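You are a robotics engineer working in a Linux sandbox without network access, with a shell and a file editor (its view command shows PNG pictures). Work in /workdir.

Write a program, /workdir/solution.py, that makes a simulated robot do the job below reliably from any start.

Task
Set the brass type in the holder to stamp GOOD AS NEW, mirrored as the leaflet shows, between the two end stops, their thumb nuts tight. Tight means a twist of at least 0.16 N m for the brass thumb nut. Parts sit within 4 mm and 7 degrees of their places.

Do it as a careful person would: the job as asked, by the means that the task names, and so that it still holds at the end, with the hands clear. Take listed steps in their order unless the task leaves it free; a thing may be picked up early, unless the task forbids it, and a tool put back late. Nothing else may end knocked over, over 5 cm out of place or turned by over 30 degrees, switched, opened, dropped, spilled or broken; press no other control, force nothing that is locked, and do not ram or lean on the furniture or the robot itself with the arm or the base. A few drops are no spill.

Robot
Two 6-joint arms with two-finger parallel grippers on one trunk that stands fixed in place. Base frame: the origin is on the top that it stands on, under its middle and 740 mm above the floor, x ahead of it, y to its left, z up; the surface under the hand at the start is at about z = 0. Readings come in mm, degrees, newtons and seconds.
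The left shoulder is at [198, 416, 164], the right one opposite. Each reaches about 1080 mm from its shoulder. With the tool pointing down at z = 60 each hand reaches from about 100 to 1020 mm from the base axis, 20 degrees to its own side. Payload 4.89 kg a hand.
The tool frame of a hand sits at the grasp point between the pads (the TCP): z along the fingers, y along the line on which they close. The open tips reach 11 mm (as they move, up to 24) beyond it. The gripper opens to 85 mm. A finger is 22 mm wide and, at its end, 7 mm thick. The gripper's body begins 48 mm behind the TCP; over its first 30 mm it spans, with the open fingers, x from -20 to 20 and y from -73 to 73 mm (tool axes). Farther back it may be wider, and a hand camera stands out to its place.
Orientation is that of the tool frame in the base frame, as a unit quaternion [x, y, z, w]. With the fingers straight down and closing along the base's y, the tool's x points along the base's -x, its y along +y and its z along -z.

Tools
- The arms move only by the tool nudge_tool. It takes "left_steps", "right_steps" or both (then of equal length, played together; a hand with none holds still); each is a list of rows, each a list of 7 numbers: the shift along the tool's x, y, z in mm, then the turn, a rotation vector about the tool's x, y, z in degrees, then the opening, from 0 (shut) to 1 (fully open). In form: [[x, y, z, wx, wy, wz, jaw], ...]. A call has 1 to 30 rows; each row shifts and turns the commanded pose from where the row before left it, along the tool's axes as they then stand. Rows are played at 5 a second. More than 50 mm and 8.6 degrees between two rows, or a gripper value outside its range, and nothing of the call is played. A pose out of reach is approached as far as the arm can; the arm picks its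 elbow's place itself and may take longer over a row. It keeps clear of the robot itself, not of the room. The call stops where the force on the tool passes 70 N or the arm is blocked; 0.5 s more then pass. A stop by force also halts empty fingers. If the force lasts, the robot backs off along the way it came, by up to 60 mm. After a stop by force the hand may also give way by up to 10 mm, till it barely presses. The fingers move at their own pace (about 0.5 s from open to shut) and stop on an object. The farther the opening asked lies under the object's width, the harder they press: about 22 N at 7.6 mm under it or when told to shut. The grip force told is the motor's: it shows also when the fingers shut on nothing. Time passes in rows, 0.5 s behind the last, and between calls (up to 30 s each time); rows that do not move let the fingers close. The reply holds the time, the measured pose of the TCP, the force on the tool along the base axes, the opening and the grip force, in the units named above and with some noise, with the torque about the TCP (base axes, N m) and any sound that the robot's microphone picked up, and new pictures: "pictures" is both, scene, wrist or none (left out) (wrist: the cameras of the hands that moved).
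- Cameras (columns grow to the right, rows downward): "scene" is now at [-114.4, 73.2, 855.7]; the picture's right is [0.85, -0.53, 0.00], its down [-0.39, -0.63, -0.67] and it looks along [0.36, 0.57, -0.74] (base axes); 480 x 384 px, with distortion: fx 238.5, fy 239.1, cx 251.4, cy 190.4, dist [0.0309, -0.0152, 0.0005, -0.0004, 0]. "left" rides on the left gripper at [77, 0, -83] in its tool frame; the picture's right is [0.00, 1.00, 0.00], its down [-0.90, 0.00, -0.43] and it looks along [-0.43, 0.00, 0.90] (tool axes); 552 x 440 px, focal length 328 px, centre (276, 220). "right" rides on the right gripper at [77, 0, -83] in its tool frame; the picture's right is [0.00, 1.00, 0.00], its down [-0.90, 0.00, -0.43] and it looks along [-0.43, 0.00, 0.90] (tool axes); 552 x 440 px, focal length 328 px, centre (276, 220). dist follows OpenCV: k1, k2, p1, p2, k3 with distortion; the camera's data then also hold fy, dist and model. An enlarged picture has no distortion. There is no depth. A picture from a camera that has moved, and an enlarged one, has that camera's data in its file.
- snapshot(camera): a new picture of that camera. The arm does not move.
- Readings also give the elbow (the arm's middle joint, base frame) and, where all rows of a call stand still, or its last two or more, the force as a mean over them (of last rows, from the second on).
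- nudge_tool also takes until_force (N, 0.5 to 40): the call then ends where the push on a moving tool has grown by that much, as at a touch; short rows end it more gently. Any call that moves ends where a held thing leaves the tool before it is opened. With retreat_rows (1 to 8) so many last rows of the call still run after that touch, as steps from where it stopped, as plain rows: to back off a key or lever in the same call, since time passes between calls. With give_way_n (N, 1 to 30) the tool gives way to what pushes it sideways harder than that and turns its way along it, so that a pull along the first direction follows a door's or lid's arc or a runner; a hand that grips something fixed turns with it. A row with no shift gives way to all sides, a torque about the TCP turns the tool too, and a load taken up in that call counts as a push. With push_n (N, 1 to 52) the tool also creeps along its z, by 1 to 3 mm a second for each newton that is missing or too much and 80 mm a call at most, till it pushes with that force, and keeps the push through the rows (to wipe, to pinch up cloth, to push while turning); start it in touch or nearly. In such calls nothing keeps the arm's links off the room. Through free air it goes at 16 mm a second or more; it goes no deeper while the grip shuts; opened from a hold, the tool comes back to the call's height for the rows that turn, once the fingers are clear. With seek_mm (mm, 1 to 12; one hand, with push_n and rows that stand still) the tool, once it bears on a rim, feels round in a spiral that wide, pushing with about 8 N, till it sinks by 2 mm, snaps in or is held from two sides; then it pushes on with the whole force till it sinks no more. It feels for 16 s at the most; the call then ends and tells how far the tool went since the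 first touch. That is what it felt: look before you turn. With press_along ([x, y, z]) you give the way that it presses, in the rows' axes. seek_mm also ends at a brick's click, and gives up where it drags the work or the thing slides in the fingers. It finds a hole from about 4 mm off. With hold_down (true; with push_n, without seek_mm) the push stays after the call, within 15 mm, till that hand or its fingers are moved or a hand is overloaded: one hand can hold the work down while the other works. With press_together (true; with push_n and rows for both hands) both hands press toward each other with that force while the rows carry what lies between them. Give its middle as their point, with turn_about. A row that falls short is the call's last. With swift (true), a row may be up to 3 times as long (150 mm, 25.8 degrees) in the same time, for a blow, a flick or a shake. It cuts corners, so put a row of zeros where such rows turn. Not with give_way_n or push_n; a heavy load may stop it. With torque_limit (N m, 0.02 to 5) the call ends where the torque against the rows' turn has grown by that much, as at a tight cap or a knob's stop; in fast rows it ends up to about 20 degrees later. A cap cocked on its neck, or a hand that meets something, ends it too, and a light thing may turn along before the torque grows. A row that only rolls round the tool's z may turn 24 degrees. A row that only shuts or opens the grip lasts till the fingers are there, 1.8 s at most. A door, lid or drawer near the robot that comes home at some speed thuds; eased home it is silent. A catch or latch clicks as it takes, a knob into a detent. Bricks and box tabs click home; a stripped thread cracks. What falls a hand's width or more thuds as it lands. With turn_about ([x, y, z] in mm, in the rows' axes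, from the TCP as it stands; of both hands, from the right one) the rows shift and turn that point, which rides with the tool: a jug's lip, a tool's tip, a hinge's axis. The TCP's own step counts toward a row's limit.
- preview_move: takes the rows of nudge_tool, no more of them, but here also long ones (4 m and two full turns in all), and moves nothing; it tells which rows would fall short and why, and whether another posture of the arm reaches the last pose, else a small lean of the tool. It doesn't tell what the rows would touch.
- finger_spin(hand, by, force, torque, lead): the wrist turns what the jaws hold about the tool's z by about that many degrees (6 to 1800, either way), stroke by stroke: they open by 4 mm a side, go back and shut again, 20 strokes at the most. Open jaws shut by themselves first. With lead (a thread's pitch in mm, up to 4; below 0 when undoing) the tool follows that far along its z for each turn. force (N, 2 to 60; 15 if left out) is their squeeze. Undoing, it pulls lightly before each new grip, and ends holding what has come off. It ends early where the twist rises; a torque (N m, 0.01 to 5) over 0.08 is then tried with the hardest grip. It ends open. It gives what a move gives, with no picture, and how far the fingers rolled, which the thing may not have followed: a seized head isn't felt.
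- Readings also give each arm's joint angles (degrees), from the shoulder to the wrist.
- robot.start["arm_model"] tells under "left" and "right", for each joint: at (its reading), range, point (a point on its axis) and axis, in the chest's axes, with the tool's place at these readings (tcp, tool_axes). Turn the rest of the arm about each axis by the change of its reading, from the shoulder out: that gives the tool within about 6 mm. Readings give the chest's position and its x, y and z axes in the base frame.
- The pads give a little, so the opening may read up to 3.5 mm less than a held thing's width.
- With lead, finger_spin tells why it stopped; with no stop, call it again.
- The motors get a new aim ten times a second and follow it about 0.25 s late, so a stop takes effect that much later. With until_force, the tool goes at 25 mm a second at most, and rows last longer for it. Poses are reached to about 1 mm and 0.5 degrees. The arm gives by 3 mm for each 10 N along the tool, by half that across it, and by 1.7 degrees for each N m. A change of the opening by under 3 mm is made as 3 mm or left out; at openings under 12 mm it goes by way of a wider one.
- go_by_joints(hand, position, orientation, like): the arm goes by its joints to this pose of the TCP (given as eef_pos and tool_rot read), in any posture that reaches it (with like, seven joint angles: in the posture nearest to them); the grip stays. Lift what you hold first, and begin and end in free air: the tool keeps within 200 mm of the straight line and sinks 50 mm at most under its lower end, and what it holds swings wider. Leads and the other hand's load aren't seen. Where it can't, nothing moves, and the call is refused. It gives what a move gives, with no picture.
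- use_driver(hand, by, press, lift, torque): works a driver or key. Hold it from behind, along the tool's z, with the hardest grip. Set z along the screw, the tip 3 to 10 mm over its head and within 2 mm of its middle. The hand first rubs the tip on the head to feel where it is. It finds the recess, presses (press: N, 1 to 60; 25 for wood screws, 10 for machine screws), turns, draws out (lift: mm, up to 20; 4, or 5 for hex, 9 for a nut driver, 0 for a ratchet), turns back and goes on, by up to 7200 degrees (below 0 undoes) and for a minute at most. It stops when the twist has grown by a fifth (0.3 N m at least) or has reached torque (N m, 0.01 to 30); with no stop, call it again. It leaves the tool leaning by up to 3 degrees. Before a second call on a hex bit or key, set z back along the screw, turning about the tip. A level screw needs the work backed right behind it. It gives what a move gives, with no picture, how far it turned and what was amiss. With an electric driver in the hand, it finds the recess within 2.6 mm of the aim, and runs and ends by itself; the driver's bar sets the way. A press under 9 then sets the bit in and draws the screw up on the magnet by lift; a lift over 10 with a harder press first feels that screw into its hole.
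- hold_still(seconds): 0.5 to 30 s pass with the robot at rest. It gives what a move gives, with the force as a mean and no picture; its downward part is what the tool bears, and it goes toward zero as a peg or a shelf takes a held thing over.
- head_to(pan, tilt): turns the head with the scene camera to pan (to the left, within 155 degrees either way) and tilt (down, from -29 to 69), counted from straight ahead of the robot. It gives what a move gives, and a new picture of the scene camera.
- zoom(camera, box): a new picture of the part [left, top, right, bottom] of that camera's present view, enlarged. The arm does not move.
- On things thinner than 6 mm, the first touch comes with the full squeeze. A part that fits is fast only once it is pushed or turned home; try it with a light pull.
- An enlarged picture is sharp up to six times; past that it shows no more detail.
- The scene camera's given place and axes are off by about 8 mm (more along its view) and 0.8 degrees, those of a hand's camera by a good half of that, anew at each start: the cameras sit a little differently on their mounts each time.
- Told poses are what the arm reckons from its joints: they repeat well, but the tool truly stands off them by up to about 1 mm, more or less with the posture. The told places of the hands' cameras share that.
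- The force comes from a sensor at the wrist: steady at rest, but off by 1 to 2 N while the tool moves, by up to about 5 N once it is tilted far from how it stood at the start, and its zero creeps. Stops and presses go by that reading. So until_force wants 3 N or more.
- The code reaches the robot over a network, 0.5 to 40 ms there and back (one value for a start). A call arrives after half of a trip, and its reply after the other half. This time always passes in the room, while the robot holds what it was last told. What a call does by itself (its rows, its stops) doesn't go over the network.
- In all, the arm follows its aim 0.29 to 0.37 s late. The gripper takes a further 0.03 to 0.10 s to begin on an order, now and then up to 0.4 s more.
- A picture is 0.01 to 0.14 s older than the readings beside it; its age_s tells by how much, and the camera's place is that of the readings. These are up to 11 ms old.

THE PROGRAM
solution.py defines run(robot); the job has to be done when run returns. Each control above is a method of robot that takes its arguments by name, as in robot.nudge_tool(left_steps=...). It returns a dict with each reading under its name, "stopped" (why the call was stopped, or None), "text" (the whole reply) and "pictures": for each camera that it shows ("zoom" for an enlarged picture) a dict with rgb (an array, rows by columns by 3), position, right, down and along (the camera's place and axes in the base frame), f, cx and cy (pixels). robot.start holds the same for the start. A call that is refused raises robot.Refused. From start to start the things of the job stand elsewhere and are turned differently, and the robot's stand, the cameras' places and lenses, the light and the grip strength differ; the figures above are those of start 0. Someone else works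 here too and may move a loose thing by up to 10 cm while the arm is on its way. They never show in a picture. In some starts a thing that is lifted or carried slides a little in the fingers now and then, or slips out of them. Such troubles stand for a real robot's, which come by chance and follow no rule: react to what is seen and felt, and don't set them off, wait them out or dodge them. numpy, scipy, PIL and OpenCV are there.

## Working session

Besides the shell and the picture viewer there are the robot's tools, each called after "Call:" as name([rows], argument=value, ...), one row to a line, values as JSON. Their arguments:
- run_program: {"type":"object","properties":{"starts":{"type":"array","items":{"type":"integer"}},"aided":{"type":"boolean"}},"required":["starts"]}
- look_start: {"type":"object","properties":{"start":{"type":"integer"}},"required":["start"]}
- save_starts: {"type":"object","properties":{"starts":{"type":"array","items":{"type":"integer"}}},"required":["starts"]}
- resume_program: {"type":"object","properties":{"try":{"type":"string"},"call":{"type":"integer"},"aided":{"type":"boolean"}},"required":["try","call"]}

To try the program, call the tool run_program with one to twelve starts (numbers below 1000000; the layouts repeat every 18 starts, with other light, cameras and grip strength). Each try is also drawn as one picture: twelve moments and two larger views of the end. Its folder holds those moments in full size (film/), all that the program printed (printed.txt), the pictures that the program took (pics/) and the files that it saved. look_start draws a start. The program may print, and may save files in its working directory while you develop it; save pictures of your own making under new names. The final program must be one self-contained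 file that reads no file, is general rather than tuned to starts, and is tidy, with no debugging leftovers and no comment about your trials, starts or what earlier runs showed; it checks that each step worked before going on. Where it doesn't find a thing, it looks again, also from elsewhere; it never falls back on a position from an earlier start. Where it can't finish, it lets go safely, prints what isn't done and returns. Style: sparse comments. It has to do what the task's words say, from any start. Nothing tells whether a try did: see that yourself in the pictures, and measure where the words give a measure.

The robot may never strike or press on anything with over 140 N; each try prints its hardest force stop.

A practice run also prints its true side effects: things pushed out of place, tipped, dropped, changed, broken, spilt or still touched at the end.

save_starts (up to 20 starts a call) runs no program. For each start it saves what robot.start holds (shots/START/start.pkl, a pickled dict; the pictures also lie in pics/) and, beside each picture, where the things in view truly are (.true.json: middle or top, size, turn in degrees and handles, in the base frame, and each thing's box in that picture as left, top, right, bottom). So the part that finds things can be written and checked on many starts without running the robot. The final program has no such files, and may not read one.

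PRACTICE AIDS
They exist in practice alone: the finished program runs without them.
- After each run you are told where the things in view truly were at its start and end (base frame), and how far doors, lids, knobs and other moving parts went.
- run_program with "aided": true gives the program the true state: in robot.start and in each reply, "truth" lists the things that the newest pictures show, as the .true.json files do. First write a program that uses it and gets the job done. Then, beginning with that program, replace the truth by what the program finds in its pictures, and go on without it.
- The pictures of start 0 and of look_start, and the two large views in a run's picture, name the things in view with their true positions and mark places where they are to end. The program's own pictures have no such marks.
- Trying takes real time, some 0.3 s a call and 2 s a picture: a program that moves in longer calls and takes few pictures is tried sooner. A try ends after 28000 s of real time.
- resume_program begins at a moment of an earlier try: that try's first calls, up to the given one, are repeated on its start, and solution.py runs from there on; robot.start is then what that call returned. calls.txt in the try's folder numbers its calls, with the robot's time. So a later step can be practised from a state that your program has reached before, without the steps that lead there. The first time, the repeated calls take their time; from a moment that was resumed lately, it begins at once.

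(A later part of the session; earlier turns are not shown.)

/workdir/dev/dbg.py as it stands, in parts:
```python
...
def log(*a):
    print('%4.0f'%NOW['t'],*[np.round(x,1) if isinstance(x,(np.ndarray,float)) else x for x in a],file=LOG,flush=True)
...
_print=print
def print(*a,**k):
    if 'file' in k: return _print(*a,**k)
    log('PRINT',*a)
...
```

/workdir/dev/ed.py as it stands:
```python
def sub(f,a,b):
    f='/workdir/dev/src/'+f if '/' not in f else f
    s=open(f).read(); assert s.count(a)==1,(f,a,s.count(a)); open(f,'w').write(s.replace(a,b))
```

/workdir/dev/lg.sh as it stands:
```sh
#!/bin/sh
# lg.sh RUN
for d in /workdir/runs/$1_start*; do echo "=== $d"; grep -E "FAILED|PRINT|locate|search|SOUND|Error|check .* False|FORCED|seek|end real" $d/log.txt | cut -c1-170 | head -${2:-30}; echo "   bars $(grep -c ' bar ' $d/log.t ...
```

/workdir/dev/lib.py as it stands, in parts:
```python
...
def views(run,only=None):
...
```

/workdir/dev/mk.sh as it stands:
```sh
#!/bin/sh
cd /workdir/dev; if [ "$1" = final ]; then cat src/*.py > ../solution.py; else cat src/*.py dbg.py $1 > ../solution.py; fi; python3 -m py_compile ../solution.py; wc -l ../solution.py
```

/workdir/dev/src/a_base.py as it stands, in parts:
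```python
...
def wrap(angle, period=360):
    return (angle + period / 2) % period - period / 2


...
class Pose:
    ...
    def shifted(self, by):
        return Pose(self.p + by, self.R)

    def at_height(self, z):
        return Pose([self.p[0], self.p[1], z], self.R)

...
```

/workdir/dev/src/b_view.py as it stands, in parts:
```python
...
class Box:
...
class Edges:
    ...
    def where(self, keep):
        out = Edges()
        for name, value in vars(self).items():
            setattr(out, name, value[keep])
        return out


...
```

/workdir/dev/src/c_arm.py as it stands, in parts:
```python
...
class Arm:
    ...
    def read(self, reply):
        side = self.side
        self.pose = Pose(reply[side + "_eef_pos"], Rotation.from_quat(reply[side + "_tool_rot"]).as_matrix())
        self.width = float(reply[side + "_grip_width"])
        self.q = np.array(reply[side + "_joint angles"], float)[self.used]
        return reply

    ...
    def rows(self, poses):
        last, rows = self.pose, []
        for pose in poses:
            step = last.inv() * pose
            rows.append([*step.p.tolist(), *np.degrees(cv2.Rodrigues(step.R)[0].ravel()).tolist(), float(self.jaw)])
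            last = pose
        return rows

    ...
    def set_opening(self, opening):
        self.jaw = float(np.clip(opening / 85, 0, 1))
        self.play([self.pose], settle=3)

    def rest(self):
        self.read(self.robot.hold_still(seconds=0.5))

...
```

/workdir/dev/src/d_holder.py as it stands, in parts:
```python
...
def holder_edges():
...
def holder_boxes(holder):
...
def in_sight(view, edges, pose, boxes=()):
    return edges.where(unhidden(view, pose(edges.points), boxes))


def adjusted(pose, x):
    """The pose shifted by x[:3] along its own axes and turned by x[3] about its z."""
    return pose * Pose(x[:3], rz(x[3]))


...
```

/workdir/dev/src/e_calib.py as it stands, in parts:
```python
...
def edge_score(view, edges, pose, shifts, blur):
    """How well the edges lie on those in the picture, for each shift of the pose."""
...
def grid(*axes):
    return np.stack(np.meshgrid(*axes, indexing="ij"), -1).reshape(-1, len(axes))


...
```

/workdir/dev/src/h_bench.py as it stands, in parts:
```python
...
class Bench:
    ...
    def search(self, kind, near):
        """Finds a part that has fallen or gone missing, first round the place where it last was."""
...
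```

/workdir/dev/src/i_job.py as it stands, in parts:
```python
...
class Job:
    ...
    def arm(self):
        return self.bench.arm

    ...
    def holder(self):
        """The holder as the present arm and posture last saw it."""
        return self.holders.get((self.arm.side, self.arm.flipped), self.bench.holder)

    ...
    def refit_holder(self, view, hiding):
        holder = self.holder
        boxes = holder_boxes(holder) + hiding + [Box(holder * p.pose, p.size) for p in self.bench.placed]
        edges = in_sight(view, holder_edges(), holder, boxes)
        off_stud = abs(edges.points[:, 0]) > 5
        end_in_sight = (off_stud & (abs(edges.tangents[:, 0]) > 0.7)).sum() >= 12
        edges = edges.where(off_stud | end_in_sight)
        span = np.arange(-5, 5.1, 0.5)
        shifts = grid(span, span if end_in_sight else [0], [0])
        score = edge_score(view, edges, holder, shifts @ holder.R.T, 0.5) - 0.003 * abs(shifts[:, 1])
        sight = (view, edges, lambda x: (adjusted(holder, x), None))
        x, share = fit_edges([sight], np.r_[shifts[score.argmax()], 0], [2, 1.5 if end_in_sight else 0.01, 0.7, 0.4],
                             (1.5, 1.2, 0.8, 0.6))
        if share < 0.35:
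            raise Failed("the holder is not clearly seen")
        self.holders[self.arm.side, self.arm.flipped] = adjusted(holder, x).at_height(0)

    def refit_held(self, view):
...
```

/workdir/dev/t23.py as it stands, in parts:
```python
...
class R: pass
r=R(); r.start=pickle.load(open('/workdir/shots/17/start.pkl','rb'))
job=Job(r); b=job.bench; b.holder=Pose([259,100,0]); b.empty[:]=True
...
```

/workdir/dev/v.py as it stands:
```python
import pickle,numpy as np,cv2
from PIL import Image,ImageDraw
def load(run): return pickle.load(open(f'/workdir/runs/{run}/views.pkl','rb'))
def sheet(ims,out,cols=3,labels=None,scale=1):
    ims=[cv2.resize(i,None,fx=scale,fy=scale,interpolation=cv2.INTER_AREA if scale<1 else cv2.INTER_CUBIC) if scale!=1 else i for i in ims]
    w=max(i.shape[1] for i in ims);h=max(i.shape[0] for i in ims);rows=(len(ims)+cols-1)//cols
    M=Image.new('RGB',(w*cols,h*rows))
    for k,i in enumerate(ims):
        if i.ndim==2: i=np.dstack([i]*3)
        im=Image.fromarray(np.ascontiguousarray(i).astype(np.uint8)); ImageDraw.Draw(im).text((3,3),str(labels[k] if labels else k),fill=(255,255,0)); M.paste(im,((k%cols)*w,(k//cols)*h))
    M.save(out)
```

```bash
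cd /workdir/dev; ./lg.sh 024
```

```text
=== /workdir/runs/024_start100
 763 seek [259.3 233.4  66.2]
 925 end real 736.6 109
   bars 2 detours 8
=== /workdir/runs/024_start101
 133 seek [258.5 -33.4  66.1]
 678 seek [258.8 232.8  66. ]
 848 end real 731.9 103
   bars 2 detours 2
=== /workdir/runs/024_start102
 572 FAILED lower the W sits askew in the fingers
 572 PRINT the W sits askew in the fingers
 817 end real 662.4 107
   bars 0 detours 0
=== /workdir/runs/024_start103
 306 PRINT the G slipped out of the fingers
 330 search G [268.5 342.5  66.3] -> G(263.5,348.6,19.7|87 h23 s1.00)
 492 FAILED look_at the left arm fell short of [ 252. -281.  110.]: stopped in row 18 (left hand): the arm was blocked (arm near the other arm); the commanded pose is now
 492 PRINT the left arm fell short of [ 252. -281.  110.]: stopped in row 18 (left hand): the arm was blocked (arm near the other arm); the commanded pose is now the meas
 510 locate v73-75 [ 212.2 -280.7   10.5] space(209.5,-281.4,20.1|-220 h19 s0.89) tilt 1
 510 locate v73-75 [ 212.2 -280.7   10.5] nut(210.2,-281.1,22.4|-132 h24 s0.28) tilt 85
 600 FAILED take the fingers do not get round the A
 600 PRINT the fingers do not get round the A
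 635 locate v86-89 [198.  398.5  19.6] A(198.1,398.5,19.9|6 h23 s0.84) tilt 0
 635 locate v86-89 [198.  398.5  19.6] space(198.5,397.0,12.6|5 h22 s0.22) tilt 48
 635 locate v86-89 [198.  398.5  19.6] nut(197.7,396.7,7.7|-16 h25 s0.24) tilt 62
 668 PRINT the A slipped out of the fingers
 692 search A [198.1 398.2  66.8] -> A(194.6,391.6,19.5|10 h23 s1.00)
 786 PRINT the space slipped out of the fingers
 811 locate v121-124 [263.9  78.4  35. ] space(259.6,88.5,31.7|0 h20 s0.25) tilt 3
 841 locate v125-128 [332.3 168.8  14. ] space(332.6,170.7,7.0|-195 h18 s0.25) tilt 86
 869 locate v129-132 [259.  -36.2  35. ] space(259.5,-33.9,36.0|2 h26 s0.16) tilt 155
 898 locate v133-136 [ 234.8 -114.7   14. ] space(233.8,-123.2,10.6|80 h19 s0.25) tilt 63
 950 locate v161-164 [334.1 102.7  10. ] space(333.0,103.3,11.0|-188 h21 s0.81) tilt 90
 950 locate v161-164 [334.1 102.7  10. ] nut(332.4,103.6,11.1|71 h23 s0.32) tilt 89
 950 search space [339.6  98.5  65. ] -> space(333.0,103.3,11.0|-188 h21 s1.00)
1321 end real 1051.6 196
   bars 10 detours 19
=== /workdir/runs/024_start104
 887 end real 708.9 106
   bars 1 detours 2
=== /workdir/runs/024_start105
 527 locate v73-76 [241.3 489.6   9.3] space(242.0,490.0,10.0|38 h19 s0.77) tilt 0
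 527 locate v73-76 [241.3 489.6   9.3] nut(242.3,489.9,10.2|-56 h23 s0.29) tilt 89
 922 end real 723.8 110
   bars 5 detours 4
```

View /workdir/runs/024_start104/film.png

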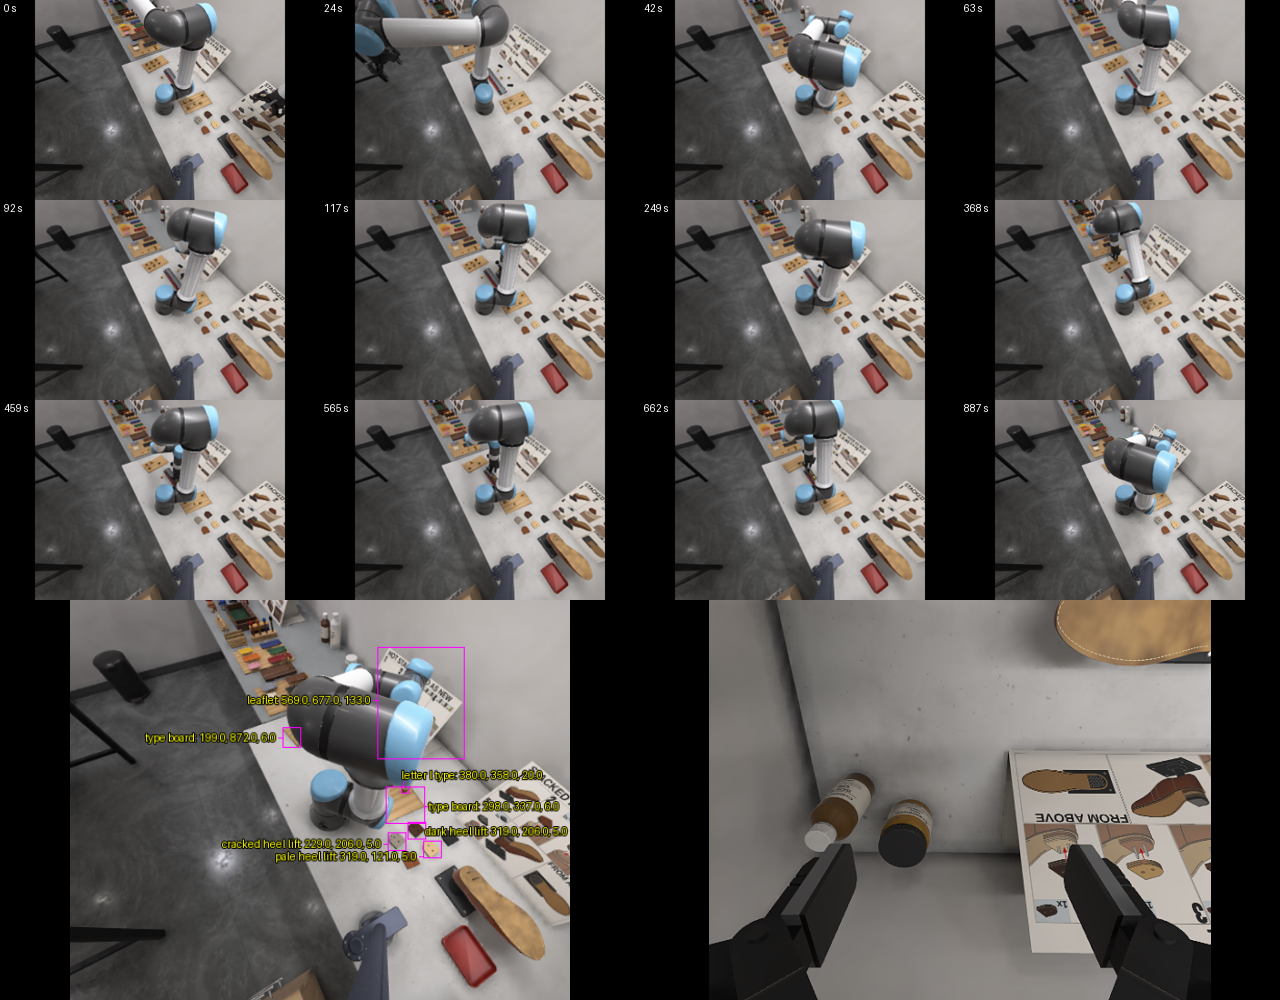

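```bash
cd /workdir/dev; awk '$1>440 && $1<700' ../runs/024_start103/log.txt | cut -c1-200; ls ../runs/024_start104/pics | tail -8; cat show.py
```

```text
 442 took v67 20.7 [ 3.3  0.  25.3] s0.96 [0.1 0.1 0.2]
 446 held [ 3.4 -0.  24.9] s0.55 [ 0.1 -0.  -0.5 -0.   0.3  0.1]
 446 holder v68 [259.7  99.7   0. ] -0.0 share 0.92 [0. 0. 0. 0.]
 453 lower 0.4 [-0.1  0.2  0.4] [ 0.  -0.2  0.7]
 456 released (259.6,76.3,59.2|-90,0.1)
 459 check v69 True D(259.4,73.2,33.6|-0 h23 s0.98) [-0.3 -0.   0.1  0.  -0.  -0.1]
 459 == step 6space
 459 plan left  (209.8,-279.8,36.3|50,0.0) 33.0 -> (259.7,94.8,58.3|90,0.0) 
 465 parked right
 478 bar left (209.8,-279.8,36.3|50,0.0)
 478 plan left  (201.4,-289.7,36.3|230,0.0) 33.0 -> (259.7,94.8,58.3|90,0.0) 
 478 bar left (201.4,-289.7,36.3|230,0.0)
 478 plan left  (209.8,-279.8,36.3|230,0.0) 33.0 -> (259.7,94.8,58.3|270,0.0) 
 478 bar left (209.8,-279.8,36.3|230,0.0)
 478 plan left  (201.4,-289.7,36.3|50,0.0) 33.0 -> (259.7,94.8,58.3|270,0.0) 
 478 bar left (201.4,-289.7,36.3|50,0.0)
 478 plan left  (205.6,-284.8,37.2|140,0.0) 24.0 -> (339.7,99.6,37.0|270,0.0) DETOUR
 480 bar left (205.6,-284.8,37.2|140,0.0)
 480 plan left  (205.6,-284.8,37.2|-40,0.0) 24.0 -> (339.7,99.6,37.0|270,-0.0) DETOUR
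 480 bar left (205.6,-284.8,37.2|-40,0.0)
 480 plan left  (200.7,-290.6,30.6|50,20.0) 27.0 -> (339.7,107.2,30.4|270,20.0) DETOUR
 480 bar left (200.7,-290.6,30.6|50,20.0)
 480 plan left  (210.5,-278.9,30.6|230,20.0) 33.0 -> (339.7,107.2,30.4|270,20.0) DETOUR
 492 STOP stopped in row 18 (left hand): the arm was blocked (arm near the other arm); the commanded pose is now the measured one
 492 FAILED look_at the left arm fell short of [ 252. -281.  110.]: stopped in row 18 (left hand): the arm was blocked (arm near the other arm); the commanded pose is now the measured one
 492 PRINT the left arm fell short of [ 252. -281.  110.]: stopped in row 18 (left hand): the arm was blocked (arm near the other arm); the commanded pose is now the measured one
 492 plan left  (220.3,-287.8,33.7|-41,-25.0) 24.0 -> (339.7,120.5,25.8|270,55.0) DETOUR
 510 locate v73-75 [ 212.2 -280.7   10.5] space(209.5,-281.4,20.1|-220 h19 s0.89) tilt 1
 510 locate v73-75 [ 212.2 -280.7   10.5] nut(210.2,-281.1,22.4|-132 h24 s0.28) tilt 85
 510 look v75 space(212.2,-280.7,10.5|-221 h21 s0.61) -> space(209.5,-281.4,20.1|-220 h19 s1.00)
 510 plan left  (214.5,-275.6,41.0|230,20.0) 33.0 -> (339.7,107.0,30.5|270,19.5) DETOUR
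 510 plan left  (214.5,-275.6,41.0|230,20.0) 33.0 -> (339.7,107.0,30.5|270,19.5) DETOUR
 523 look v76 space(209.5,-281.4,20.1|-220 h19 s1.00) -> space(209.6,-280.9,19.9|-220 h19 s1.00)
 523 plan left  (214.6,-275.1,40.8|230,20.0) 33.0 -> (339.7,107.0,30.5|270,19.5) DETOUR
 528 took v77 20.7 [ 0.2  0.  22.1] s0.85 [-0.1 -0.2 -0.3]
 541 released (340.1,106.6,30.8|-90,19.5)
 542 plan left  (345.3,269.9,36.3|139,0.0) 33.0 -> (259.7,94.8,58.3|90,0.0) 
 548 look v79 space(350.2,265.6,8.1|49 h19 s0.83) -> space(351.0,262.6,8.1|48 h19 s0.93)
 548 plan left  (346.1,267.0,36.3|138,0.0) 33.0 -> (259.7,94.8,58.3|90,0.0) 
 553 took v80 20.7 [-6.5 -0.  26.3] s0.96 [-0.5  0.5 -0.2]
 557 held [-7.2 -0.  27.5] s0.54 [-0.7 -0.   1.2  0.   0.3 -0.1]
 557 holder v81 [259.1 100.2   0. ] -0.1 share 1.00 [-0.1  0.   0.1 -0. ]
 566 lower -1.2 [-0.2 -0.2 -1.2] [0.6 0.3 1.3]
 569 released (259.5,96.1,58.1|90,-0.3)
 571 check v82 True space(259.8,89.1,30.7|0 h19 s0.81) [ 0.7  0.2 -0.8 -0.   0.   0.5]
 571 == step 7A
 571 plan right  (197.4,402.5,44.3|-84,0.0) 33.0 -> (259.7,106.9,58.3|270,0.0) 
 584 parked left
 588 bar right (197.4,402.5,44.3|-84,0.0)
 588 plan right  (197.4,402.5,44.3|96,0.0) 33.0 -> (259.7,106.9,58.3|90,0.0) 
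 588 bar right (197.4,402.5,44.3|96,0.0)
 588 plan right  (197.9,398.5,47.3|6,0.0) 29.0 -> (339.7,49.6,38.9|270,-0.0) DETOUR
 597 look v83 A(197.9,398.5,19.9|6 h23 s0.93) -> A(198.1,398.5,19.8|6 h23 s0.93)
 597 plan right  (198.1,398.5,47.3|6,0.0) 29.0 -> (339.7,49.6,38.9|270,-0.0) DETOUR
 600 bar right (198.1,398.7,47.3|6,0.0)
 600 FAILED take the fingers do not get round the A
 600 PRINT the fingers do not get round the A
 602 plan right  (199.0,389.6,44.5|96,20.0) 33.0 -> (339.7,58.5,36.2|270,20.0) DETOUR
 635 locate v86-89 [198.  398.5  19.6] A(198.1,398.5,19.9|6 h23 s0.84) tilt 0
 635 locate v86-89 [198.  398.5  19.6] space(198.5,397.0,12.6|5 h22 s0.22) tilt 48
 635 locate v86-89 [198.  398.5  19.6] nut(197.7,396.7,7.7|-16 h25 s0.24) tilt 62
 635 look v89 A(198.1,398.5,19.8|6 h23 s0.93) -> A(198.1,398.5,19.9|6 h23 s1.00)
 635 plan right  (199.0,389.5,44.6|96,20.0) 33.0 -> (339.7,58.7,36.2|270,20.3) DETOUR
 635 plan right  (199.0,389.5,44.6|96,20.0) 33.0 -> (339.7,58.7,36.2|270,20.3) DETOUR
 661 look v90 A(198.1,398.5,19.9|6 h23 s1.00) -> A(198.2,398.3,19.7|6 h23 s1.00)
 661 plan right  (199.1,389.4,44.4|96,20.0) 33.0 -> (339.7,58.7,36.2|270,20.3) DETOUR
 667 took v91 20.7 [-0.2  0.  26.2] s1.00 [-0.1 -0.  -0.3]
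 668 STOP stopped in row 4 (right hand): the held thing left the tool; the commanded pose is now the measured one
 668 PRINT the A slipped out of the fingers
 680 parked right
 692 search A [198.1 398.2  66.8] -> A(194.6,391.6,19.5|10 h23 s1.00)
 692 plan left  (210.1,394.4,42.0|190,35.0) 29.0 -> (364.7,65.3,34.0|270,35.0) DETOUR
 698 look v100 A(194.6,391.6,19.5|10 h23 s1.00) -> A(194.1,391.5,19.4|10 h23 s1.00)
 698 plan left  (209.6,394.2,41.9|190,35.0) 29.0 -> (364.7,65.3,34.0|270,35.0) DETOUR
547_zoom.json
547_zoom.png
548_zoom.json
548_zoom.png
551_zoom.json
551_zoom.png
552_zoom.json
552_zoom.png
from lib import *
import sys
run=sys.argv[1]; only=[int(a) if a.isdigit() else a for a in sys.argv[4:]]
V=views(run,only); ims=[]
for v in V:
    im=overlay(v,v.found)
    if v.holder and v.tag in('aim',): draw(v,v.holder(in_sight(v,holder_edges(),v.holder,holder_boxes(v.holder)).points),im,(255,0,255))
    ims.append(im)
sheet(ims,'m1.png',int(sys.argv[2]),['%d %s %s'%(v.n,v.tag,v.d['step']) for v in V],float(sys.argv[3]))
```

```bash
cd /workdir/dev; awk '$1>545 && $1<610' ../runs/024_start102/log.txt | cut -c1-200; awk '$1>110 && $1<140' ../runs/024_start101/log.txt | cut -c1-200
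```

```text
 548 held [ 4.6 -0.  25.1] s0.68 [-0.3 -0.   0.3  0.   0.3 -0. ]
 548 holder v82 [309.   99.3   0. ] -0.1 share 0.97 [ 0.3  0.  -0.2  0. ]
 555 lower -0.9 [ 0.4 -0.  -0.9] [ 1.  -1.   1.3]
 558 released (308.7,165.9,58.0|-90,-0.6)
 560 check v83 True E(308.8,161.2,33.5|0 h23 s0.89) [-0.3 -0.1  0.   0.  -0.   0.2]
 560 == step 12W
 560 plan right  (290.5,423.2,44.3|-83,0.0) 33.0 -> (309.5,181.4,58.3|270,0.0) 
 563 look v84 W(290.5,422.7,19.5|7 h23 s0.89) -> W(290.8,422.8,19.7|7 h23 s0.96)
 563 plan right  (290.7,423.3,44.3|-83,0.0) 33.0 -> (309.5,181.4,58.3|270,0.0) 
 568 took v85 20.8 [ 0.4  0.  24.7] s0.89 [-0.3  0.1 -0.3]
 572 held [ 0.  -0.1 25. ] s0.71 [-0.4 -0.1  0.3 -0.1 -0.6  0.2]
 572 holder v86 [308.8  94.8   0. ] -0.2 share 0.63 [-0.2 -4.5 -0.1 -0. ]
 572 FAILED lower the W sits askew in the fingers
 572 PRINT the W sits askew in the fingers
 581 released (388.8,74.2,36.7|-90,0.6)
 582 plan right  (389.0,74.4,36.3|270,0.0) 33.0 -> (309.5,181.4,58.3|270,0.0) 
 584 look v88 W(389.0,73.9,11.5|-0 h23 s1.00) -> W(389.0,74.3,11.1|0 h23 s1.02)
 584 plan right  (389.0,74.8,36.3|-90,0.0) 33.0 -> (309.5,181.4,58.3|270,0.0) 
 589 took v89 20.8 [ 0.1 -0.  25.2] s0.92 [ 0.2 -0.4 -0.2]
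 592 held [ 0.3 -0.1 25.1] s0.76 [ 0.2 -0.1 -0.1 -0.1 -0.2  0.1]
 592 holder v90 [308.7  95.6   0. ] -0.1 share 0.65 [-0.   0.8 -0.1  0. ]
 596 lower 20.4 [ 0.7  0.7 20.4] [ 0.8  0.  -0.3]
 598 held [ 0.3 -0.1 25.1] s0.71 [-0.  -0.  -0.  -0.   0.4  0.1]
 598 holder v91 [308.8  95.6   0. ] -0.2 share 0.75 [ 0.  -0.  -0.3 -0. ]
 605 lower -0.1 [ 0.2 -0.1 -0.1] [0.9 0.  0.7]
 608 released (308.9,179.6,59.0|270,-0.3)
 116 took v41 23.2 [ 0.  -0.  21.8] s0.91 [-0.  -0.   0.5]
 122 held [ 0.6  0.  20.6] s0.99 [ 0.6  0.  -1.2  0.  -0.5  0. ]
 122 holder v42 [258.7 100.1   0. ] -0.1 share 0.95 [-0.2  0.4 -0.4 -0. ]
 126 lower 4.9 [0.3 0.6 4.9] [-1.5  0.   1.3]
 133 STOP stopped in row 3 (left hand): it sank and bears again, or is held from two sides; the commanded pose is now the measured one
 133 seek [258.5 -33.4  66.1]
```

```bash
cd /workdir/dev; python3 show.py 024_start102 2 1.0 82 86 90 91; grep -h " holder " ../runs/024_start102/log.txt | cut -c1-100; awk '$1>605 && $1<680' ../runs/024_start102/log.txt | cut -c1-200
```

```text
  24 holder True [309.3  99.3   0. ] -0.1
  82 holder v38 [309.4 100.2   0. ] -0.2 share 0.93 [ 0.   0.9 -0.3 -0. ]
 108 holder v42 [309.3 100.3   0. ] -0.2 share 0.94 [-0.1  0.1 -0.2  0. ]
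 278 holder v46 [309.1 100.3   0. ] -0.2 share 0.93 [-0.1 -0.   0.2  0. ]
 302 holder v50 [309.2 100.3   0. ] -0.2 share 0.96 [ 0.1 -0.   0.1 -0.1]
 336 holder v54 [309.1 100.3   0. ] -0.2 share 0.98 [-0.1 -0.   0.   0. ]
 359 holder v58 [309.  100.3   0. ] -0.2 share 0.94 [-0.1  0.   0.1 -0. ]
 386 holder v62 [308.7 100.3   0. ] -0.2 share 0.98 [-0.3  0.   0.1  0. ]
 436 holder v66 [308.8  99.3   0. ] -0.2 share 1.00 [-0.5  0.  -0.5  0. ]
 467 holder v70 [308.9  99.3   0. ] -0.2 share 0.89 [ 0.1 -0.  -0.2 -0. ]
 495 holder v74 [308.8  99.3   0. ] -0.2 share 0.92 [-0.1  0.  -0.1 -0. ]
 520 holder v78 [308.7  99.3   0. ] -0.2 share 1.00 [-0.1 -0.  -0.2  0. ]
 548 holder v82 [309.   99.3   0. ] -0.1 share 0.97 [ 0.3  0.  -0.2  0. ]
 572 holder v86 [308.8  94.8   0. ] -0.2 share 0.63 [-0.2 -4.5 -0.1 -0. ]
 592 holder v90 [308.7  95.6   0. ] -0.1 share 0.65 [-0.   0.8 -0.1  0. ]
 598 holder v91 [308.8  95.6   0. ] -0.2 share 0.75 [ 0.  -0.  -0.3 -0. ]
 624 holder v95 [308.7  99.8   0. ] -0.2 share 0.94 [-0.1  4.2 -0.6 -0. ]
 652 holder v99 [308.7  99.6   0. ] -0.1 share 1.00 [-0.  -0.2 -0.6  0. ]
 814 holder v101 [309.2  99.6   0. ] -0.1 share 1.00 [ 0.5  0.  -0.3  0. ]
 814 holder v102 [309.2  99.4   0. ] -0.1 share 0.95 [ 0.  -0.2 -0.5  0. ]
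 816 holder v103 [309.2  99.4   0. ] -0.1 share 1.00 [-0.  -0.  -0.4  0. ]
 816 holder v104 [309.2  99.4   0. ] -0.1 share 1.00 [ 0.  -0.  -0.5 -0. ]
 817 holder v105 [309.2  99.5   0. ] -0.1 share 0.96 [-0.   0.2 -0.3  0. ]
 817 holder v106 [309.2  99.5   0. ] -0.2 share 1.00 [ 0.1 -0.  -0.3 -0. ]
 608 released (308.9,179.6,59.0|270,-0.3)
 610 check v92 True W(309.0,179.4,33.7|-0 h23 s0.86) [ 0.   2.2  0.2  0.   0.  -0.1]
 610 == step 13stop
 610 plan right  (394.5,218.8,30.1|182,0.0) 33.0 -> (309.6,219.6,52.1|90,0.0) 
 614 look v93 stop(394.5,218.8,4.8|-88 h11 s0.98) -> stop(395.2,218.8,4.0|-88 h11 s0.77)
 614 plan right  (395.2,218.8,30.1|182,0.0) 33.0 -> (309.6,219.6,52.1|90,0.0) 
 619 took v94 20.8 [-0.4 -0.  24.6] s0.90 [-0.   0.1 -0.9]
 624 held [-0.3 -0.  25.8] s0.89 [-0.1  0.   0.2  0.  -0.  -0.2]
 624 holder v95 [308.7  99.8   0. ] -0.2 share 0.94 [-0.1  4.2 -0.6 -0. ]
 632 lower -0.9 [-0.  -0.3 -0.9] [ 1.4 -0.8  0.9]
 634 released (309.0,220.9,52.4|90,-0.6)
 636 check v96 True stop(309.8,220.7,28.9|-180 h11 s0.74) [ 0.8  0.6  1.4 -0.   0.   0.5]
 636 == step 14nut
 638 plan right  (388.4,150.3,26.8|198,0.0) 35.3 -> (309.7,232.6,59.8|270,0.0) 
 642 look v97 nut(388.4,150.3,5.9|-12 h11 s0.89) -> nut(388.0,149.3,6.3|-240 h11 s0.94)
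 642 plan right  (388.0,149.3,26.8|210,0.0) 35.3 -> (309.7,232.6,59.8|270,0.0) 
 648 took v98 22.3 [ 0.2  0.  21.5] s0.96 [-0.2  0.1  0.4]
 652 held [ 0.2 -0.1 21. ] s0.96 [ 0.  -0.1 -0.5  0.  -0.5  0. ]
 652 holder v99 [308.7  99.6   0. ] -0.1 share 1.00 [-0.  -0.2 -0.6  0. ]
 657 lower 0.8 [ 0.1 -0.5  0.8] [ 1.  -0.6  0.9]
```

View /workdir/dev/m1.png

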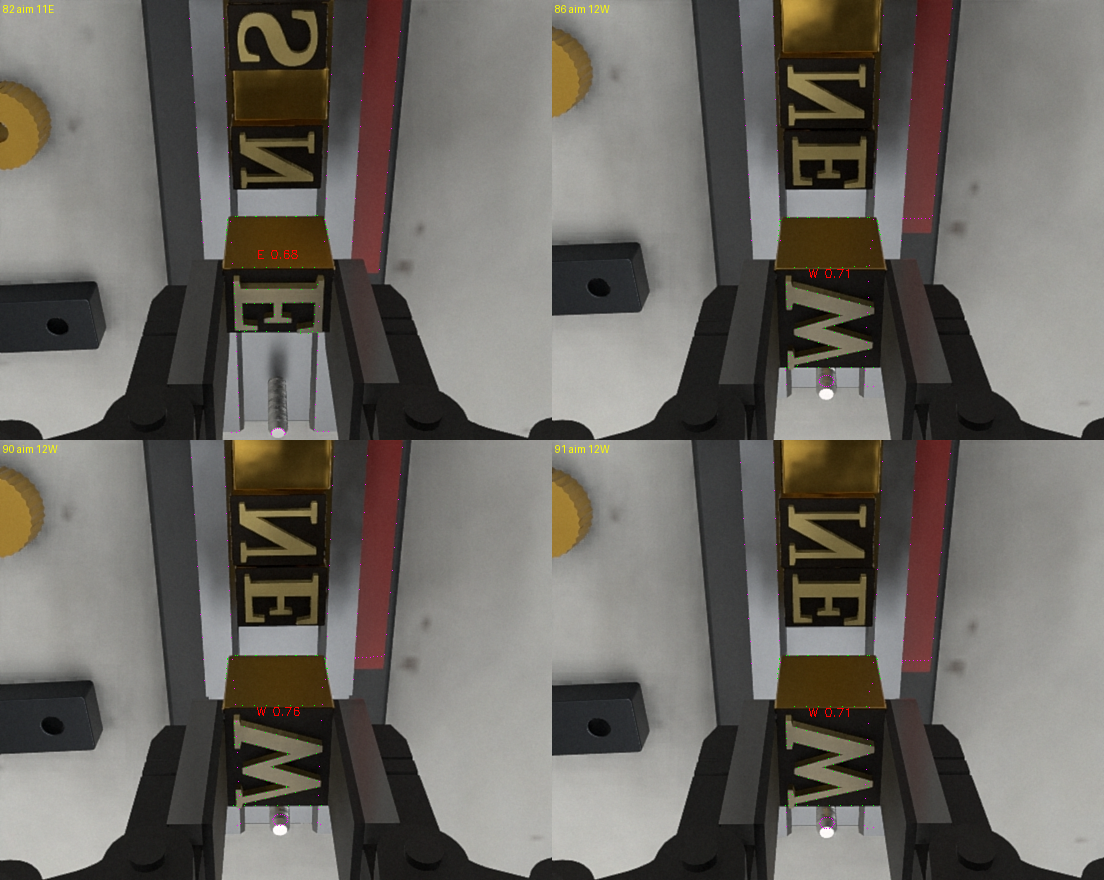

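```bash
cd /workdir/dev; python3 - <<'E'
import glob,re,numpy as np
for d in sorted(glob.glob('../runs/01[6-9]*')+glob.glob('../runs/02*')):
    try: L=open(d+'/log.txt').read().split('\n')
    except: continue
    h0=None; rows=[]; step=''
    for l in L:
        m=re.search(r'holder True \[(.*?)\]',l)
        if m: h0=np.array(m[1].split(),float)
        m=re.search(r'== step (\w+)',l)
        if m: step=m[1]
        m=re.search(r'holder v\d+ \[(.*?)\] (\S+) share (\S+) \[(.*?)\]',l)
        if m: rows.append((step,np.array(m[1].split(),float),float(m[3]),np.array(m[4].split(),float)))
    if h0 is None or not rows: continue
    ty=round(h0[1]/50)*50; tx=round((h0[0]-9)/50)*50+9
    dy=np.array([r[1][1]-ty for r in rows]); dx=np.array([r[1][0]-tx for r in rows])
    print(d[8:],'init %.1f %.1f'%(h0[0]-tx,h0[1]-ty),'dx %.1f..%.1f dy %.1f..%.1f'%(dx.min(),dx.max(),dy.min(),dy.max()),'share min %.2f'%min(r[2] for r in rows),[(r[0],r[3][1].item(),r[2]) for r in rows if abs(r[3][1])>1.2])
E
```

```text
016_start10 init -0.2 -0.2 dx -0.5..0.1 dy -0.6..0.5 share min 0.81 []
016_start14 init 0.6 0.4 dx -0.8..-0.3 dy -0.6..0.0 share min 0.91 []
016_start15 init -0.1 0.8 dx -0.2..0.2 dy 0.1..0.8 share min 0.88 []
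016_start16 init 0.8 0.9 dx 0.1..0.9 dy -0.3..0.9 share min 0.87 []
016_start17 init 0.2 0.0 dx -0.4..0.9 dy -0.4..0.1 share min 0.85 []
016_start3 init -0.6 -0.4 dx -0.2..0.4 dy -0.7..0.3 share min 0.79 []
016_start8 init 0.5 0.3 dx -0.2..0.7 dy -0.5..0.3 share min 0.89 []
018_start14 init 0.5 0.6 dx -0.7..0.9 dy -0.5..0.6 share min 0.81 []
018_start17 init 0.0 0.0 dx -0.3..0.9 dy -0.5..0.1 share min 0.80 []
018_start19 init 1.1 0.0 dx -1.2..0.9 dy -0.2..0.2 share min 0.86 []
018_start20 init 0.0 0.4 dx -1.2..-0.1 dy 0.1..1.0 share min 0.86 []
018_start23 init 0.2 0.2 dx -0.6..0.7 dy -0.2..0.4 share min 0.80 []
018_start25 init 0.6 -0.1 dx -0.1..0.5 dy -0.6..0.5 share min 0.81 []
018_start27 init -0.1 -0.2 dx -0.4..0.2 dy -0.7..-0.2 share min 0.94 []
018_start3 init -0.6 -0.3 dx 0.0..0.4 dy -0.4..0.1 share min 0.94 []
018_start30 init 0.4 -0.5 dx -0.2..0.5 dy -0.5..0.1 share min 0.87 []
018_start31 init 0.5 0.4 dx -0.5..0.4 dy -0.2..0.6 share min 0.84 []
018_start8 init 0.6 0.5 dx -0.3..0.6 dy -0.5..0.5 share min 0.89 []
022_start21 init 0.2 0.0 dx -0.3..0.7 dy -0.3..0.2 share min 0.84 []
022_start36 init 0.3 0.0 dx 0.3..0.3 dy -0.4..-0.4 share min 0.93 []
022_start45 init 0.4 -1.0 dx -0.3..0.7 dy -0.6..-0.2 share min 0.85 []
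022_start49 init 1.0 0.7 dx -0.1..1.0 dy -0.2..0.7 share min 0.81 []
023_start32 init 0.1 -0.1 dx -0.6..0.2 dy -0.5..0.3 share min 0.92 []
023_start33 init 1.1 0.0 dx 0.2..0.9 dy -0.4..0.6 share min 0.90 []
023_start34 init 0.8 -0.1 dx -0.9..1.1 dy -0.7..0.8 share min 0.84 []
023_start39 init -0.1 -1.3 dx -0.9..0.1 dy -1.2..-0.1 share min 0.84 []
023_start54 init 0.3 1.4 dx -0.3..0.8 dy -0.1..1.0 share min 0.85 [('0stop', -1.4, 0.94)]
024_start100 init 1.0 -0.8 dx -0.7..0.8 dy -0.5..0.1 share min 0.83 []
024_start101 init -0.1 0.0 dx -0.3..0.2 dy -0.4..0.3 share min 0.88 []
024_start102 init 0.3 -0.7 dx -0.3..0.4 dy -5.2..0.3 share min 0.63 [('12W', -4.5, 0.63), ('13stop', 4.2, 0.94)]
024_start103 init 0.7 -0.4 dx 0.0..0.9 dy -0.7..0.2 share min 0.88 []
024_start104 init 0.5 -0.4 dx -0.3..0.6 dy -0.6..0.0 share min 0.86 []
024_start105 init 0.3 -0.6 dx -0.1..0.5 dy -0.7..0.3 share min 0.91 []
```

```bash
cd /workdir/dev; python3 - <<'E'
from ed import sub
sub('i_job.py','''        span = np.arange(-5, 5.1, 0.5)
''','''        span = np.arange(-2.5, 2.6, 0.5)
''')
sub('i_job.py','''- 0.003 * abs(shifts[:, 1])''','''- 0.01 * abs(shifts[:, 1])''')
sub('i_job.py','''        self.holders[self.arm.side, self.arm.flipped] = adjusted(holder, x).at_height(0)
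''','''        if share > 0.7:
            self.holders[self.arm.side, self.arm.flipped] = adjusted(holder, x).at_height(0)
''')
E
cat > t24.py <<'E'
from lib import *
import sys
class R: pass
r=R(); r.start=pickle.load(open('/workdir/shots/17/start.pkl','rb'))
_fe=fit_edges; LAST={}
def fit_edges(*a):
    x,s=_fe(*a); LAST.update(x=x,s=s); return x,s
import lib; lib.fit_edges=fit_edges
for run in sys.argv[1:]:
    V=views(run,['aim']); out=[]
    for v in V:
        if not v.holder or not v.found: continue
        job=Job(r); b=job.bench; h=v.holder
        true=Pose([round((h.p[0]-9)/50)*50+9,round(h.p[1]/50)*50,0])
        k=int(''.join(c for c in v.d['step'] if c.isdigit())); b.placed=job.steps[:k]
        res=[]
        for off in ([0,0,0],[1,1.3,0],[-1,-1.3,0]):
            b.holder=true.shifted(off); job.holders={}
            job.refit_holder(v,[v.found[0].box]); res.append(job.holder.p[1]-true.p[1]-(off[1] if abs(LAST['x'][1])<.02 else 0))
        out.append('%s %.1f/%.1f/%.1f(%.2f)'%(v.d['step'],*res,LAST['s']))
    print(run,' '.join(o for o in out if ' 0.0/0.0/0.0' not in o.replace('-0.0','0.0')))
E
python3 t24.py 024_start102 024_start100 024_start101 024_start103 024_start104 024_start105
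```

```text
024_start102 0stop 0.2/0.2/0.2(0.94) 1nut 0.3/0.3/0.3(0.94) 13stop -0.2/-0.2/-0.2(0.94) 14nut -0.4/-0.4/-0.4(1.00)
024_start100 0stop 0.1/0.1/0.1(0.90) 1nut -0.1/-0.1/-0.1(0.94) 2G -0.0/-0.0/-0.1(0.97) 3O -0.2/-0.2/-0.2(0.99) 14nut 0.1/0.1/0.0(0.88)
024_start101 0stop -0.3/-0.3/-0.3(0.90) 1nut 0.1/0.1/0.1(0.93) 2G -0.1/-0.1/-0.1(0.95) 3O -0.2/-0.2/-0.2(0.97) 13stop 0.3/0.3/0.3(0.88) 14nut 0.1/0.1/0.1(0.95)
024_start103 1nut 0.2/0.2/0.2(0.96) 3O -0.3/-0.3/-0.3(0.97) 13stop -0.2/-0.2/-0.2(0.92)
024_start104 0stop -0.6/-0.6/-0.6(0.90) 1nut -0.4/-0.4/-0.4(0.94) 10N -0.0/-0.0/-0.3(0.80) 11E -0.2/-0.2/-0.2(0.96) 12W -0.5/-0.4/-0.5(0.93) 13stop -0.6/-0.6/-0.6(0.97)
024_start105 0stop -0.3/-0.3/-0.3(1.00) 1nut 0.3/0.3/0.3(0.95) 2G -0.0/-0.0/-0.1(0.99) 3O 0.1/0.1/0.1(0.97) 11E -0.3/-0.3/-0.3(1.00) 12W -0.5/-0.5/-0.5(0.93) 13stop -0.7/-0.7/-0.7(0.96) 14nut -0.2/-0.2/-0.2(0.98)
```

```bash
cd /workdir/dev; cat > t25.py <<'E'
from lib import *
class R: pass
r=R(); r.start=pickle.load(open('/workdir/shots/17/start.pkl','rb'))
V=views('024_start102',[82,86,90])
for v in V[1:]:
    holder=V[0].holder; job=Job(r); placed=job.steps[:12]
    boxes = holder_boxes(holder) + [v.found[0].box] + [Box(holder * p.pose, p.size) for p in placed]
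    edges = in_sight(v, holder_edges(), holder, boxes)
    off_stud = abs(edges.points[:, 0]) > 5
    print(len(edges.points),(off_stud & (abs(edges.tangents[:, 0]) > 0.7)).sum(),(~off_stud).sum())
    span=np.arange(-5,5.1,.5); shifts=grid(span,span,[0])
    for name,e in (('all',edges),('nostud',edges.where(off_stud)),('stud',edges.where(~off_stud)),('cross',edges.where(off_stud&(abs(edges.tangents[:,0])>.7)))):
        sc=edge_score(v,e,holder,shifts@holder.R.T,.5).reshape(21,21)*len(e.points)
        print(name,sc[9:11].max(0).round(0))
    job.bench.holder=holder; job.bench.placed=placed; job.refit_holder(v,[v.found[0].box]); print(job.holder.p)
E
python3 t25.py
```

```text
84 12 20
all [54. 55. 55. 54. 53. 52. 47. 42. 34. 30. 31. 32. 32. 36. 40. 41. 43. 45.
 46. 45. 44.]
nostud [44. 44. 45. 45. 44. 45. 45. 45. 45. 47. 49. 50. 49. 48. 45. 43. 43. 42.
 42. 42. 42.]
stud [ 10.  11.  11.  10.   9.   7.   3.  -1.  -8. -15. -18. -18. -15. -10.
  -5.  -2.   1.   3.   4.   3.   2.]
cross [ 0. -0. -0. -0. -0. -0. -0. -0.  0.  2.  4.  6.  6.  4.  2.  0.  0.  0.
  0.  0.  0.]
[308.95086608  99.32000993   0.        ]
80 12 20
all [48. 51. 53. 53. 49. 43. 39. 36. 29. 27. 29. 30. 31. 35. 37. 38. 41. 42.
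 43. 43. 41.]
nostud [39. 40. 40. 40. 40. 41. 41. 42. 42. 45. 47. 48. 46. 44. 41. 39. 39. 38.
 39. 40. 40.]
stud [  9.  11.  14.  14.  10.   4.  -0.  -4. -11. -16. -18. -17. -14.  -8.
  -3.  -1.   2.   4.   4.   3.   2.]
cross [-0. -0. -0. -0. -0. -0.  0.  0.  1.  3.  5.  7.  6.  4.  1.  0.  0.  0.
  0.  0.  0.]
[308.95086608  99.32000993   0.        ]
```

```bash
cd /workdir/dev; python3 - <<'E'
from ed import sub
sub('i_job.py','''        edges = edges.where(off_stud | end_in_sight)
        span = np.arange(-2.5, 2.6, 0.5)
        shifts = grid(span, span if end_in_sight else [0], [0])
        score = edge_score(view, edges, holder, shifts @ holder.R.T, 0.5) - 0.01 * abs(shifts[:, 1])
        sight = (view, edges, lambda x: (adjusted(holder, x), None))
''','''        span = np.arange(-2.5, 2.6, 0.5)
        shifts = grid(span, span if end_in_sight else [0], [0])
        score = edge_score(view, edges.where(off_stud), holder, shifts @ holder.R.T, 0.5) - 0.01 * abs(shifts[:, 1])
        sight = (view, edges.where(off_stud | end_in_sight), lambda x: (adjusted(holder, x), None))
''')
E
python3 t25.py | grep '^\[3'; python3 t24.py 024_start102 024_start100 024_start101 024_start103 024_start104 024_start105 023_start54 023_start39 023_start34 018_start20
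```

```text
[308.95086608  99.32000993   0.        ]
[308.95086608  99.32000993   0.        ]
024_start102 0stop 0.2/0.2/0.2(0.94) 1nut 0.3/0.3/0.3(0.94) 13stop -0.2/-0.2/-0.2(0.94) 14nut -0.4/-0.4/-0.4(1.00)
024_start100 0stop 0.1/0.1/0.0(0.90) 1nut -0.1/-0.1/-0.1(0.94) 2G -0.0/-0.0/-0.1(0.97) 3O -0.2/-0.2/-0.2(0.99) 14nut 0.1/0.1/0.1(0.88)
024_start101 0stop -0.3/-0.3/-0.3(0.90) 1nut 0.1/0.1/0.1(0.93) 2G -0.1/-0.1/-0.1(0.95) 3O -0.2/-0.2/-0.2(0.97) 13stop 0.3/0.3/0.3(0.88) 14nut 0.1/0.1/0.1(0.95)
024_start103 1nut 0.2/0.2/0.2(0.96) 3O -0.3/-0.3/-0.3(0.97) 13stop -0.2/-0.2/-0.2(0.92)
024_start104 0stop -0.6/-0.6/-0.6(0.90) 1nut -0.4/-0.4/-0.4(0.94) 10N -0.0/-0.0/-0.3(0.80) 11E -0.2/-0.2/-0.2(0.96) 12W -0.5/-0.4/-0.5(0.93) 13stop -0.6/-0.6/-0.6(0.97)
024_start105 0stop -0.3/-0.3/-0.3(1.00) 1nut 0.3/0.3/0.3(0.95) 2G -0.0/-0.0/-0.1(0.99) 3O 0.1/0.1/0.1(0.97) 11E -0.3/-0.3/-0.3(1.00) 12W -0.5/-0.5/-0.5(0.93) 13stop -0.7/-0.7/-0.7(0.96) 14nut -0.2/-0.2/-0.2(0.98)
023_start54 0stop -0.1/-0.1/-0.1(0.88) 1nut 0.0/0.1/0.1(0.99) 10N 0.3/-0.0/0.3(0.96) 11E 0.3/0.4/0.3(0.92) 12W 0.2/0.2/0.2(0.92) 13stop 0.1/0.1/0.1(0.92) 14nut 0.7/0.8/0.7(0.84) 14nut 1.0/1.1/1.1(0.89) 14nut 1.0/1.0/1.0(0.88)
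023_start39 0stop -0.2/-0.2/-0.2(0.90) 1nut -0.1/-0.1/-0.1(0.91) 2G -1.2/-1.2/-1.2(0.97) 3O -1.1/-1.1/-1.1(1.00) 10N 0.0/0.0/-0.7(0.87) 12W -0.0/1.3/0.0(0.87) 13stop -1.1/-1.1/-1.1(0.85) 14nut -1.0/-1.0/-1.0(0.92) 14nut -0.9/-0.9/-0.9(0.88)
023_start34 0stop 0.7/0.7/0.7(0.91) 1nut 0.8/0.8/0.8(0.94) 1nut 0.7/0.7/0.7(0.94) 11E 0.6/0.6/0.6(0.96) 12W 0.4/0.4/0.4(0.87) 13stop 0.4/0.4/0.4(0.93) 14nut 0.6/0.6/0.6(0.93)
018_start20 0stop 0.2/0.2/0.2(0.99) 1nut 0.6/0.6/0.6(0.97) 2G 0.3/0.3/0.3(0.97) 3O 0.3/0.3/0.3(0.96) 13stop 0.8/0.7/0.7(0.89) 14nut 1.0/1.0/1.0(0.94)
```

```bash
cd /workdir/dev; grep -n -B3 -A4 finger_spin ../runs/024_start101/calls.txt | head -30; cat > x6.py <<'E'

def run(robot):
    arm = Arm(robot, "left")
    _print("start", arm.pose.p.round(1), arm.width)
    arm.set_opening(0); arm.rest()
    t0 = np.array(robot.hold_still(seconds=0.5)["left_ft_torque"])
    y0 = arm.pose.yaw
    for way in (1, -1):
        out = []
        for i in range(14 if way == 1 else 30):
            r = robot.nudge_tool(left_steps=[[0, 0, 0, 0, 0, way * 0.6, 0]] + [[0] * 6 + [0]] * 2)
            arm.read(r)
            out.append("%.1f:%.2f" % (wrap(arm.pose.yaw - y0), r["left_ft_torque"][2] - t0[2]))
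            if way == 1 and abs(r["left_ft_torque"][2] - t0[2]) > 0.2: break
        _print(way, " ".join(out))
E
./mk.sh x6.py
```

```text
120-120 124.0 s nudge_tool
121-121 126.0 s nudge_tool
122-122 132.8 s nudge_tool
123:123 197.1 s finger_spin
124:124 257.6 s finger_spin
125:125 280.3 s finger_spin
126-126 281.8 s nudge_tool
127-127 282.7 s nudge_tool
128-128 282.7 s preview_move
129-129 289.4 s nudge_tool
--
483-483 671.6 s nudge_tool
484-484 673.5 s nudge_tool
485-485 678.4 s nudge_tool
486:486 742.8 s finger_spin
487:487 804.1 s finger_spin
488:488 836.5 s finger_spin
489-489 837.9 s nudge_tool
490-490 838.8 s nudge_tool
491-491 838.8 s preview_move
492-492 841.1 s nudge_tool
2165 ../solution.py
```

Call:
resume_program(try="024_start101", call=125)

```text
start 101: the program ran to its end; ended at 325 s after 35 calls; force stops 0; side effects: type nut1 is still touched; picture: runs/025_start101/film.png
truly, at the start (base frame, mm): letter g type middle [245.0, 353.0, 20.0], turned -89.0 degrees; letter o type middle [254.0, -189.0, 20.0], turned -95.0 degrees; letter o type middle [298.0, 408.0, 20.0], turned -89.0 degrees; letter d type middle [316.0, -153.0, 20.0], turned -42.0 degrees; blank type space middle [414.0, 110.0, 10.0], turned 29.0 degrees; letter s type middle [362.0, -197.0, 20.0], turned -95.0 degrees; blank type space middle [432.0, 25.0, 10.0], turned -69.0 degrees; letter e type middle [308.0, -193.0, 20.0], turned -95.0 degrees; black end stop middle [397.0, 10.0, 6.0], turned 87.0 degrees; black end stop middle [364.0, 222.0, 6.0], turned 97.0 degrees; brass thumb nut middle [335.0, 58.0, 6.0], turned -111.0 degrees; brass thumb nut middle [342.0, 161.0, 6.0], turned -70.0 degrees; leaflet middle [583.0, 100.0, 133.0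], turned -90.0 degrees; letter l type middle [420.0, -148.0, 20.0], turned -95.0 degrees; leaflet middle [583.0, -540.0, 133.0], turned -90.0 degrees; black rubber heel tip middle [409.0, -379.0, 5.0], turned -90.0 degrees
truly, at the end (base frame, mm): letter g type middle [245.0, 353.0, 20.0], turned -89.0 degrees; letter o type middle [254.0, -189.0, 20.0], turned -95.0 degrees; letter o type middle [298.0, 408.0, 20.0], turned -89.0 degrees; letter d type middle [316.0, -153.0, 20.0], turned -42.0 degrees; letter a type middle [203.0, 421.0, 20.0], turned -118.0 degrees; letter s type middle [362.0, -197.0, 20.0], turned -95.0 degrees; blank type space middle [432.0, 25.0, 10.0], turned -69.0 degrees; letter n type middle [191.0, 352.0, 20.0], turned -89.0 degrees; letter e type middle [308.0, -193.0, 20.0], turned -95.0 degrees; letter w type middle [244.0, 407.0, 20.0], turned -89.0 degrees; black end stop middle [397.0, 10.0, 6.0], turned 87.0 degrees; black end stop middle [259.0, -20.0, 28.0], turned -90.0 degrees; letter m type middle [258.0, -135.0, 20.0], turned -95.0 degrees; type board middle [337.0, -168.0, 6.0], turned -95.0 degrees; letter l type middle [420.0, -148.0, 20.0], turned -95.0 degrees; cracked heel lift middle [229.0, -294.0, 5.0], turned -78.0 degrees
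start [259.  -33.7  60.1] 34.0
1 -0.1:0.15 -0.7:0.22
-1 -0.7:-0.02 -0.1:-0.04 0.5:-0.04 1.2:-0.03 1.8:0.03 2.4:-0.01 3.0:-0.02 3.6:-0.03 4.2:-0.10 4.6:-0.14 5.2:-0.16 5.7:-0.14 6.6:-0.16 6.8:-0.18 7.6:-0.24 8.0:-0.17 8.6:-0.23 9.3:-0.35 9.9:-0.31 10.3:-0.32 10.9:-0.27 11.5:-0.27 12.2:-0.32 12.8:-0.37 13.5:-0.24 14.1:-0.31 14.5:-0.33 15.1:-0.23 15.7:-0.20 16.6:-0.23
```

```bash
cd /workdir/dev; echo "SLIP=0.05; RNG=np.random.default_rng(11)" > x7.py; ./mk.sh x7.py
```

```text
2151 ../solution.py
```

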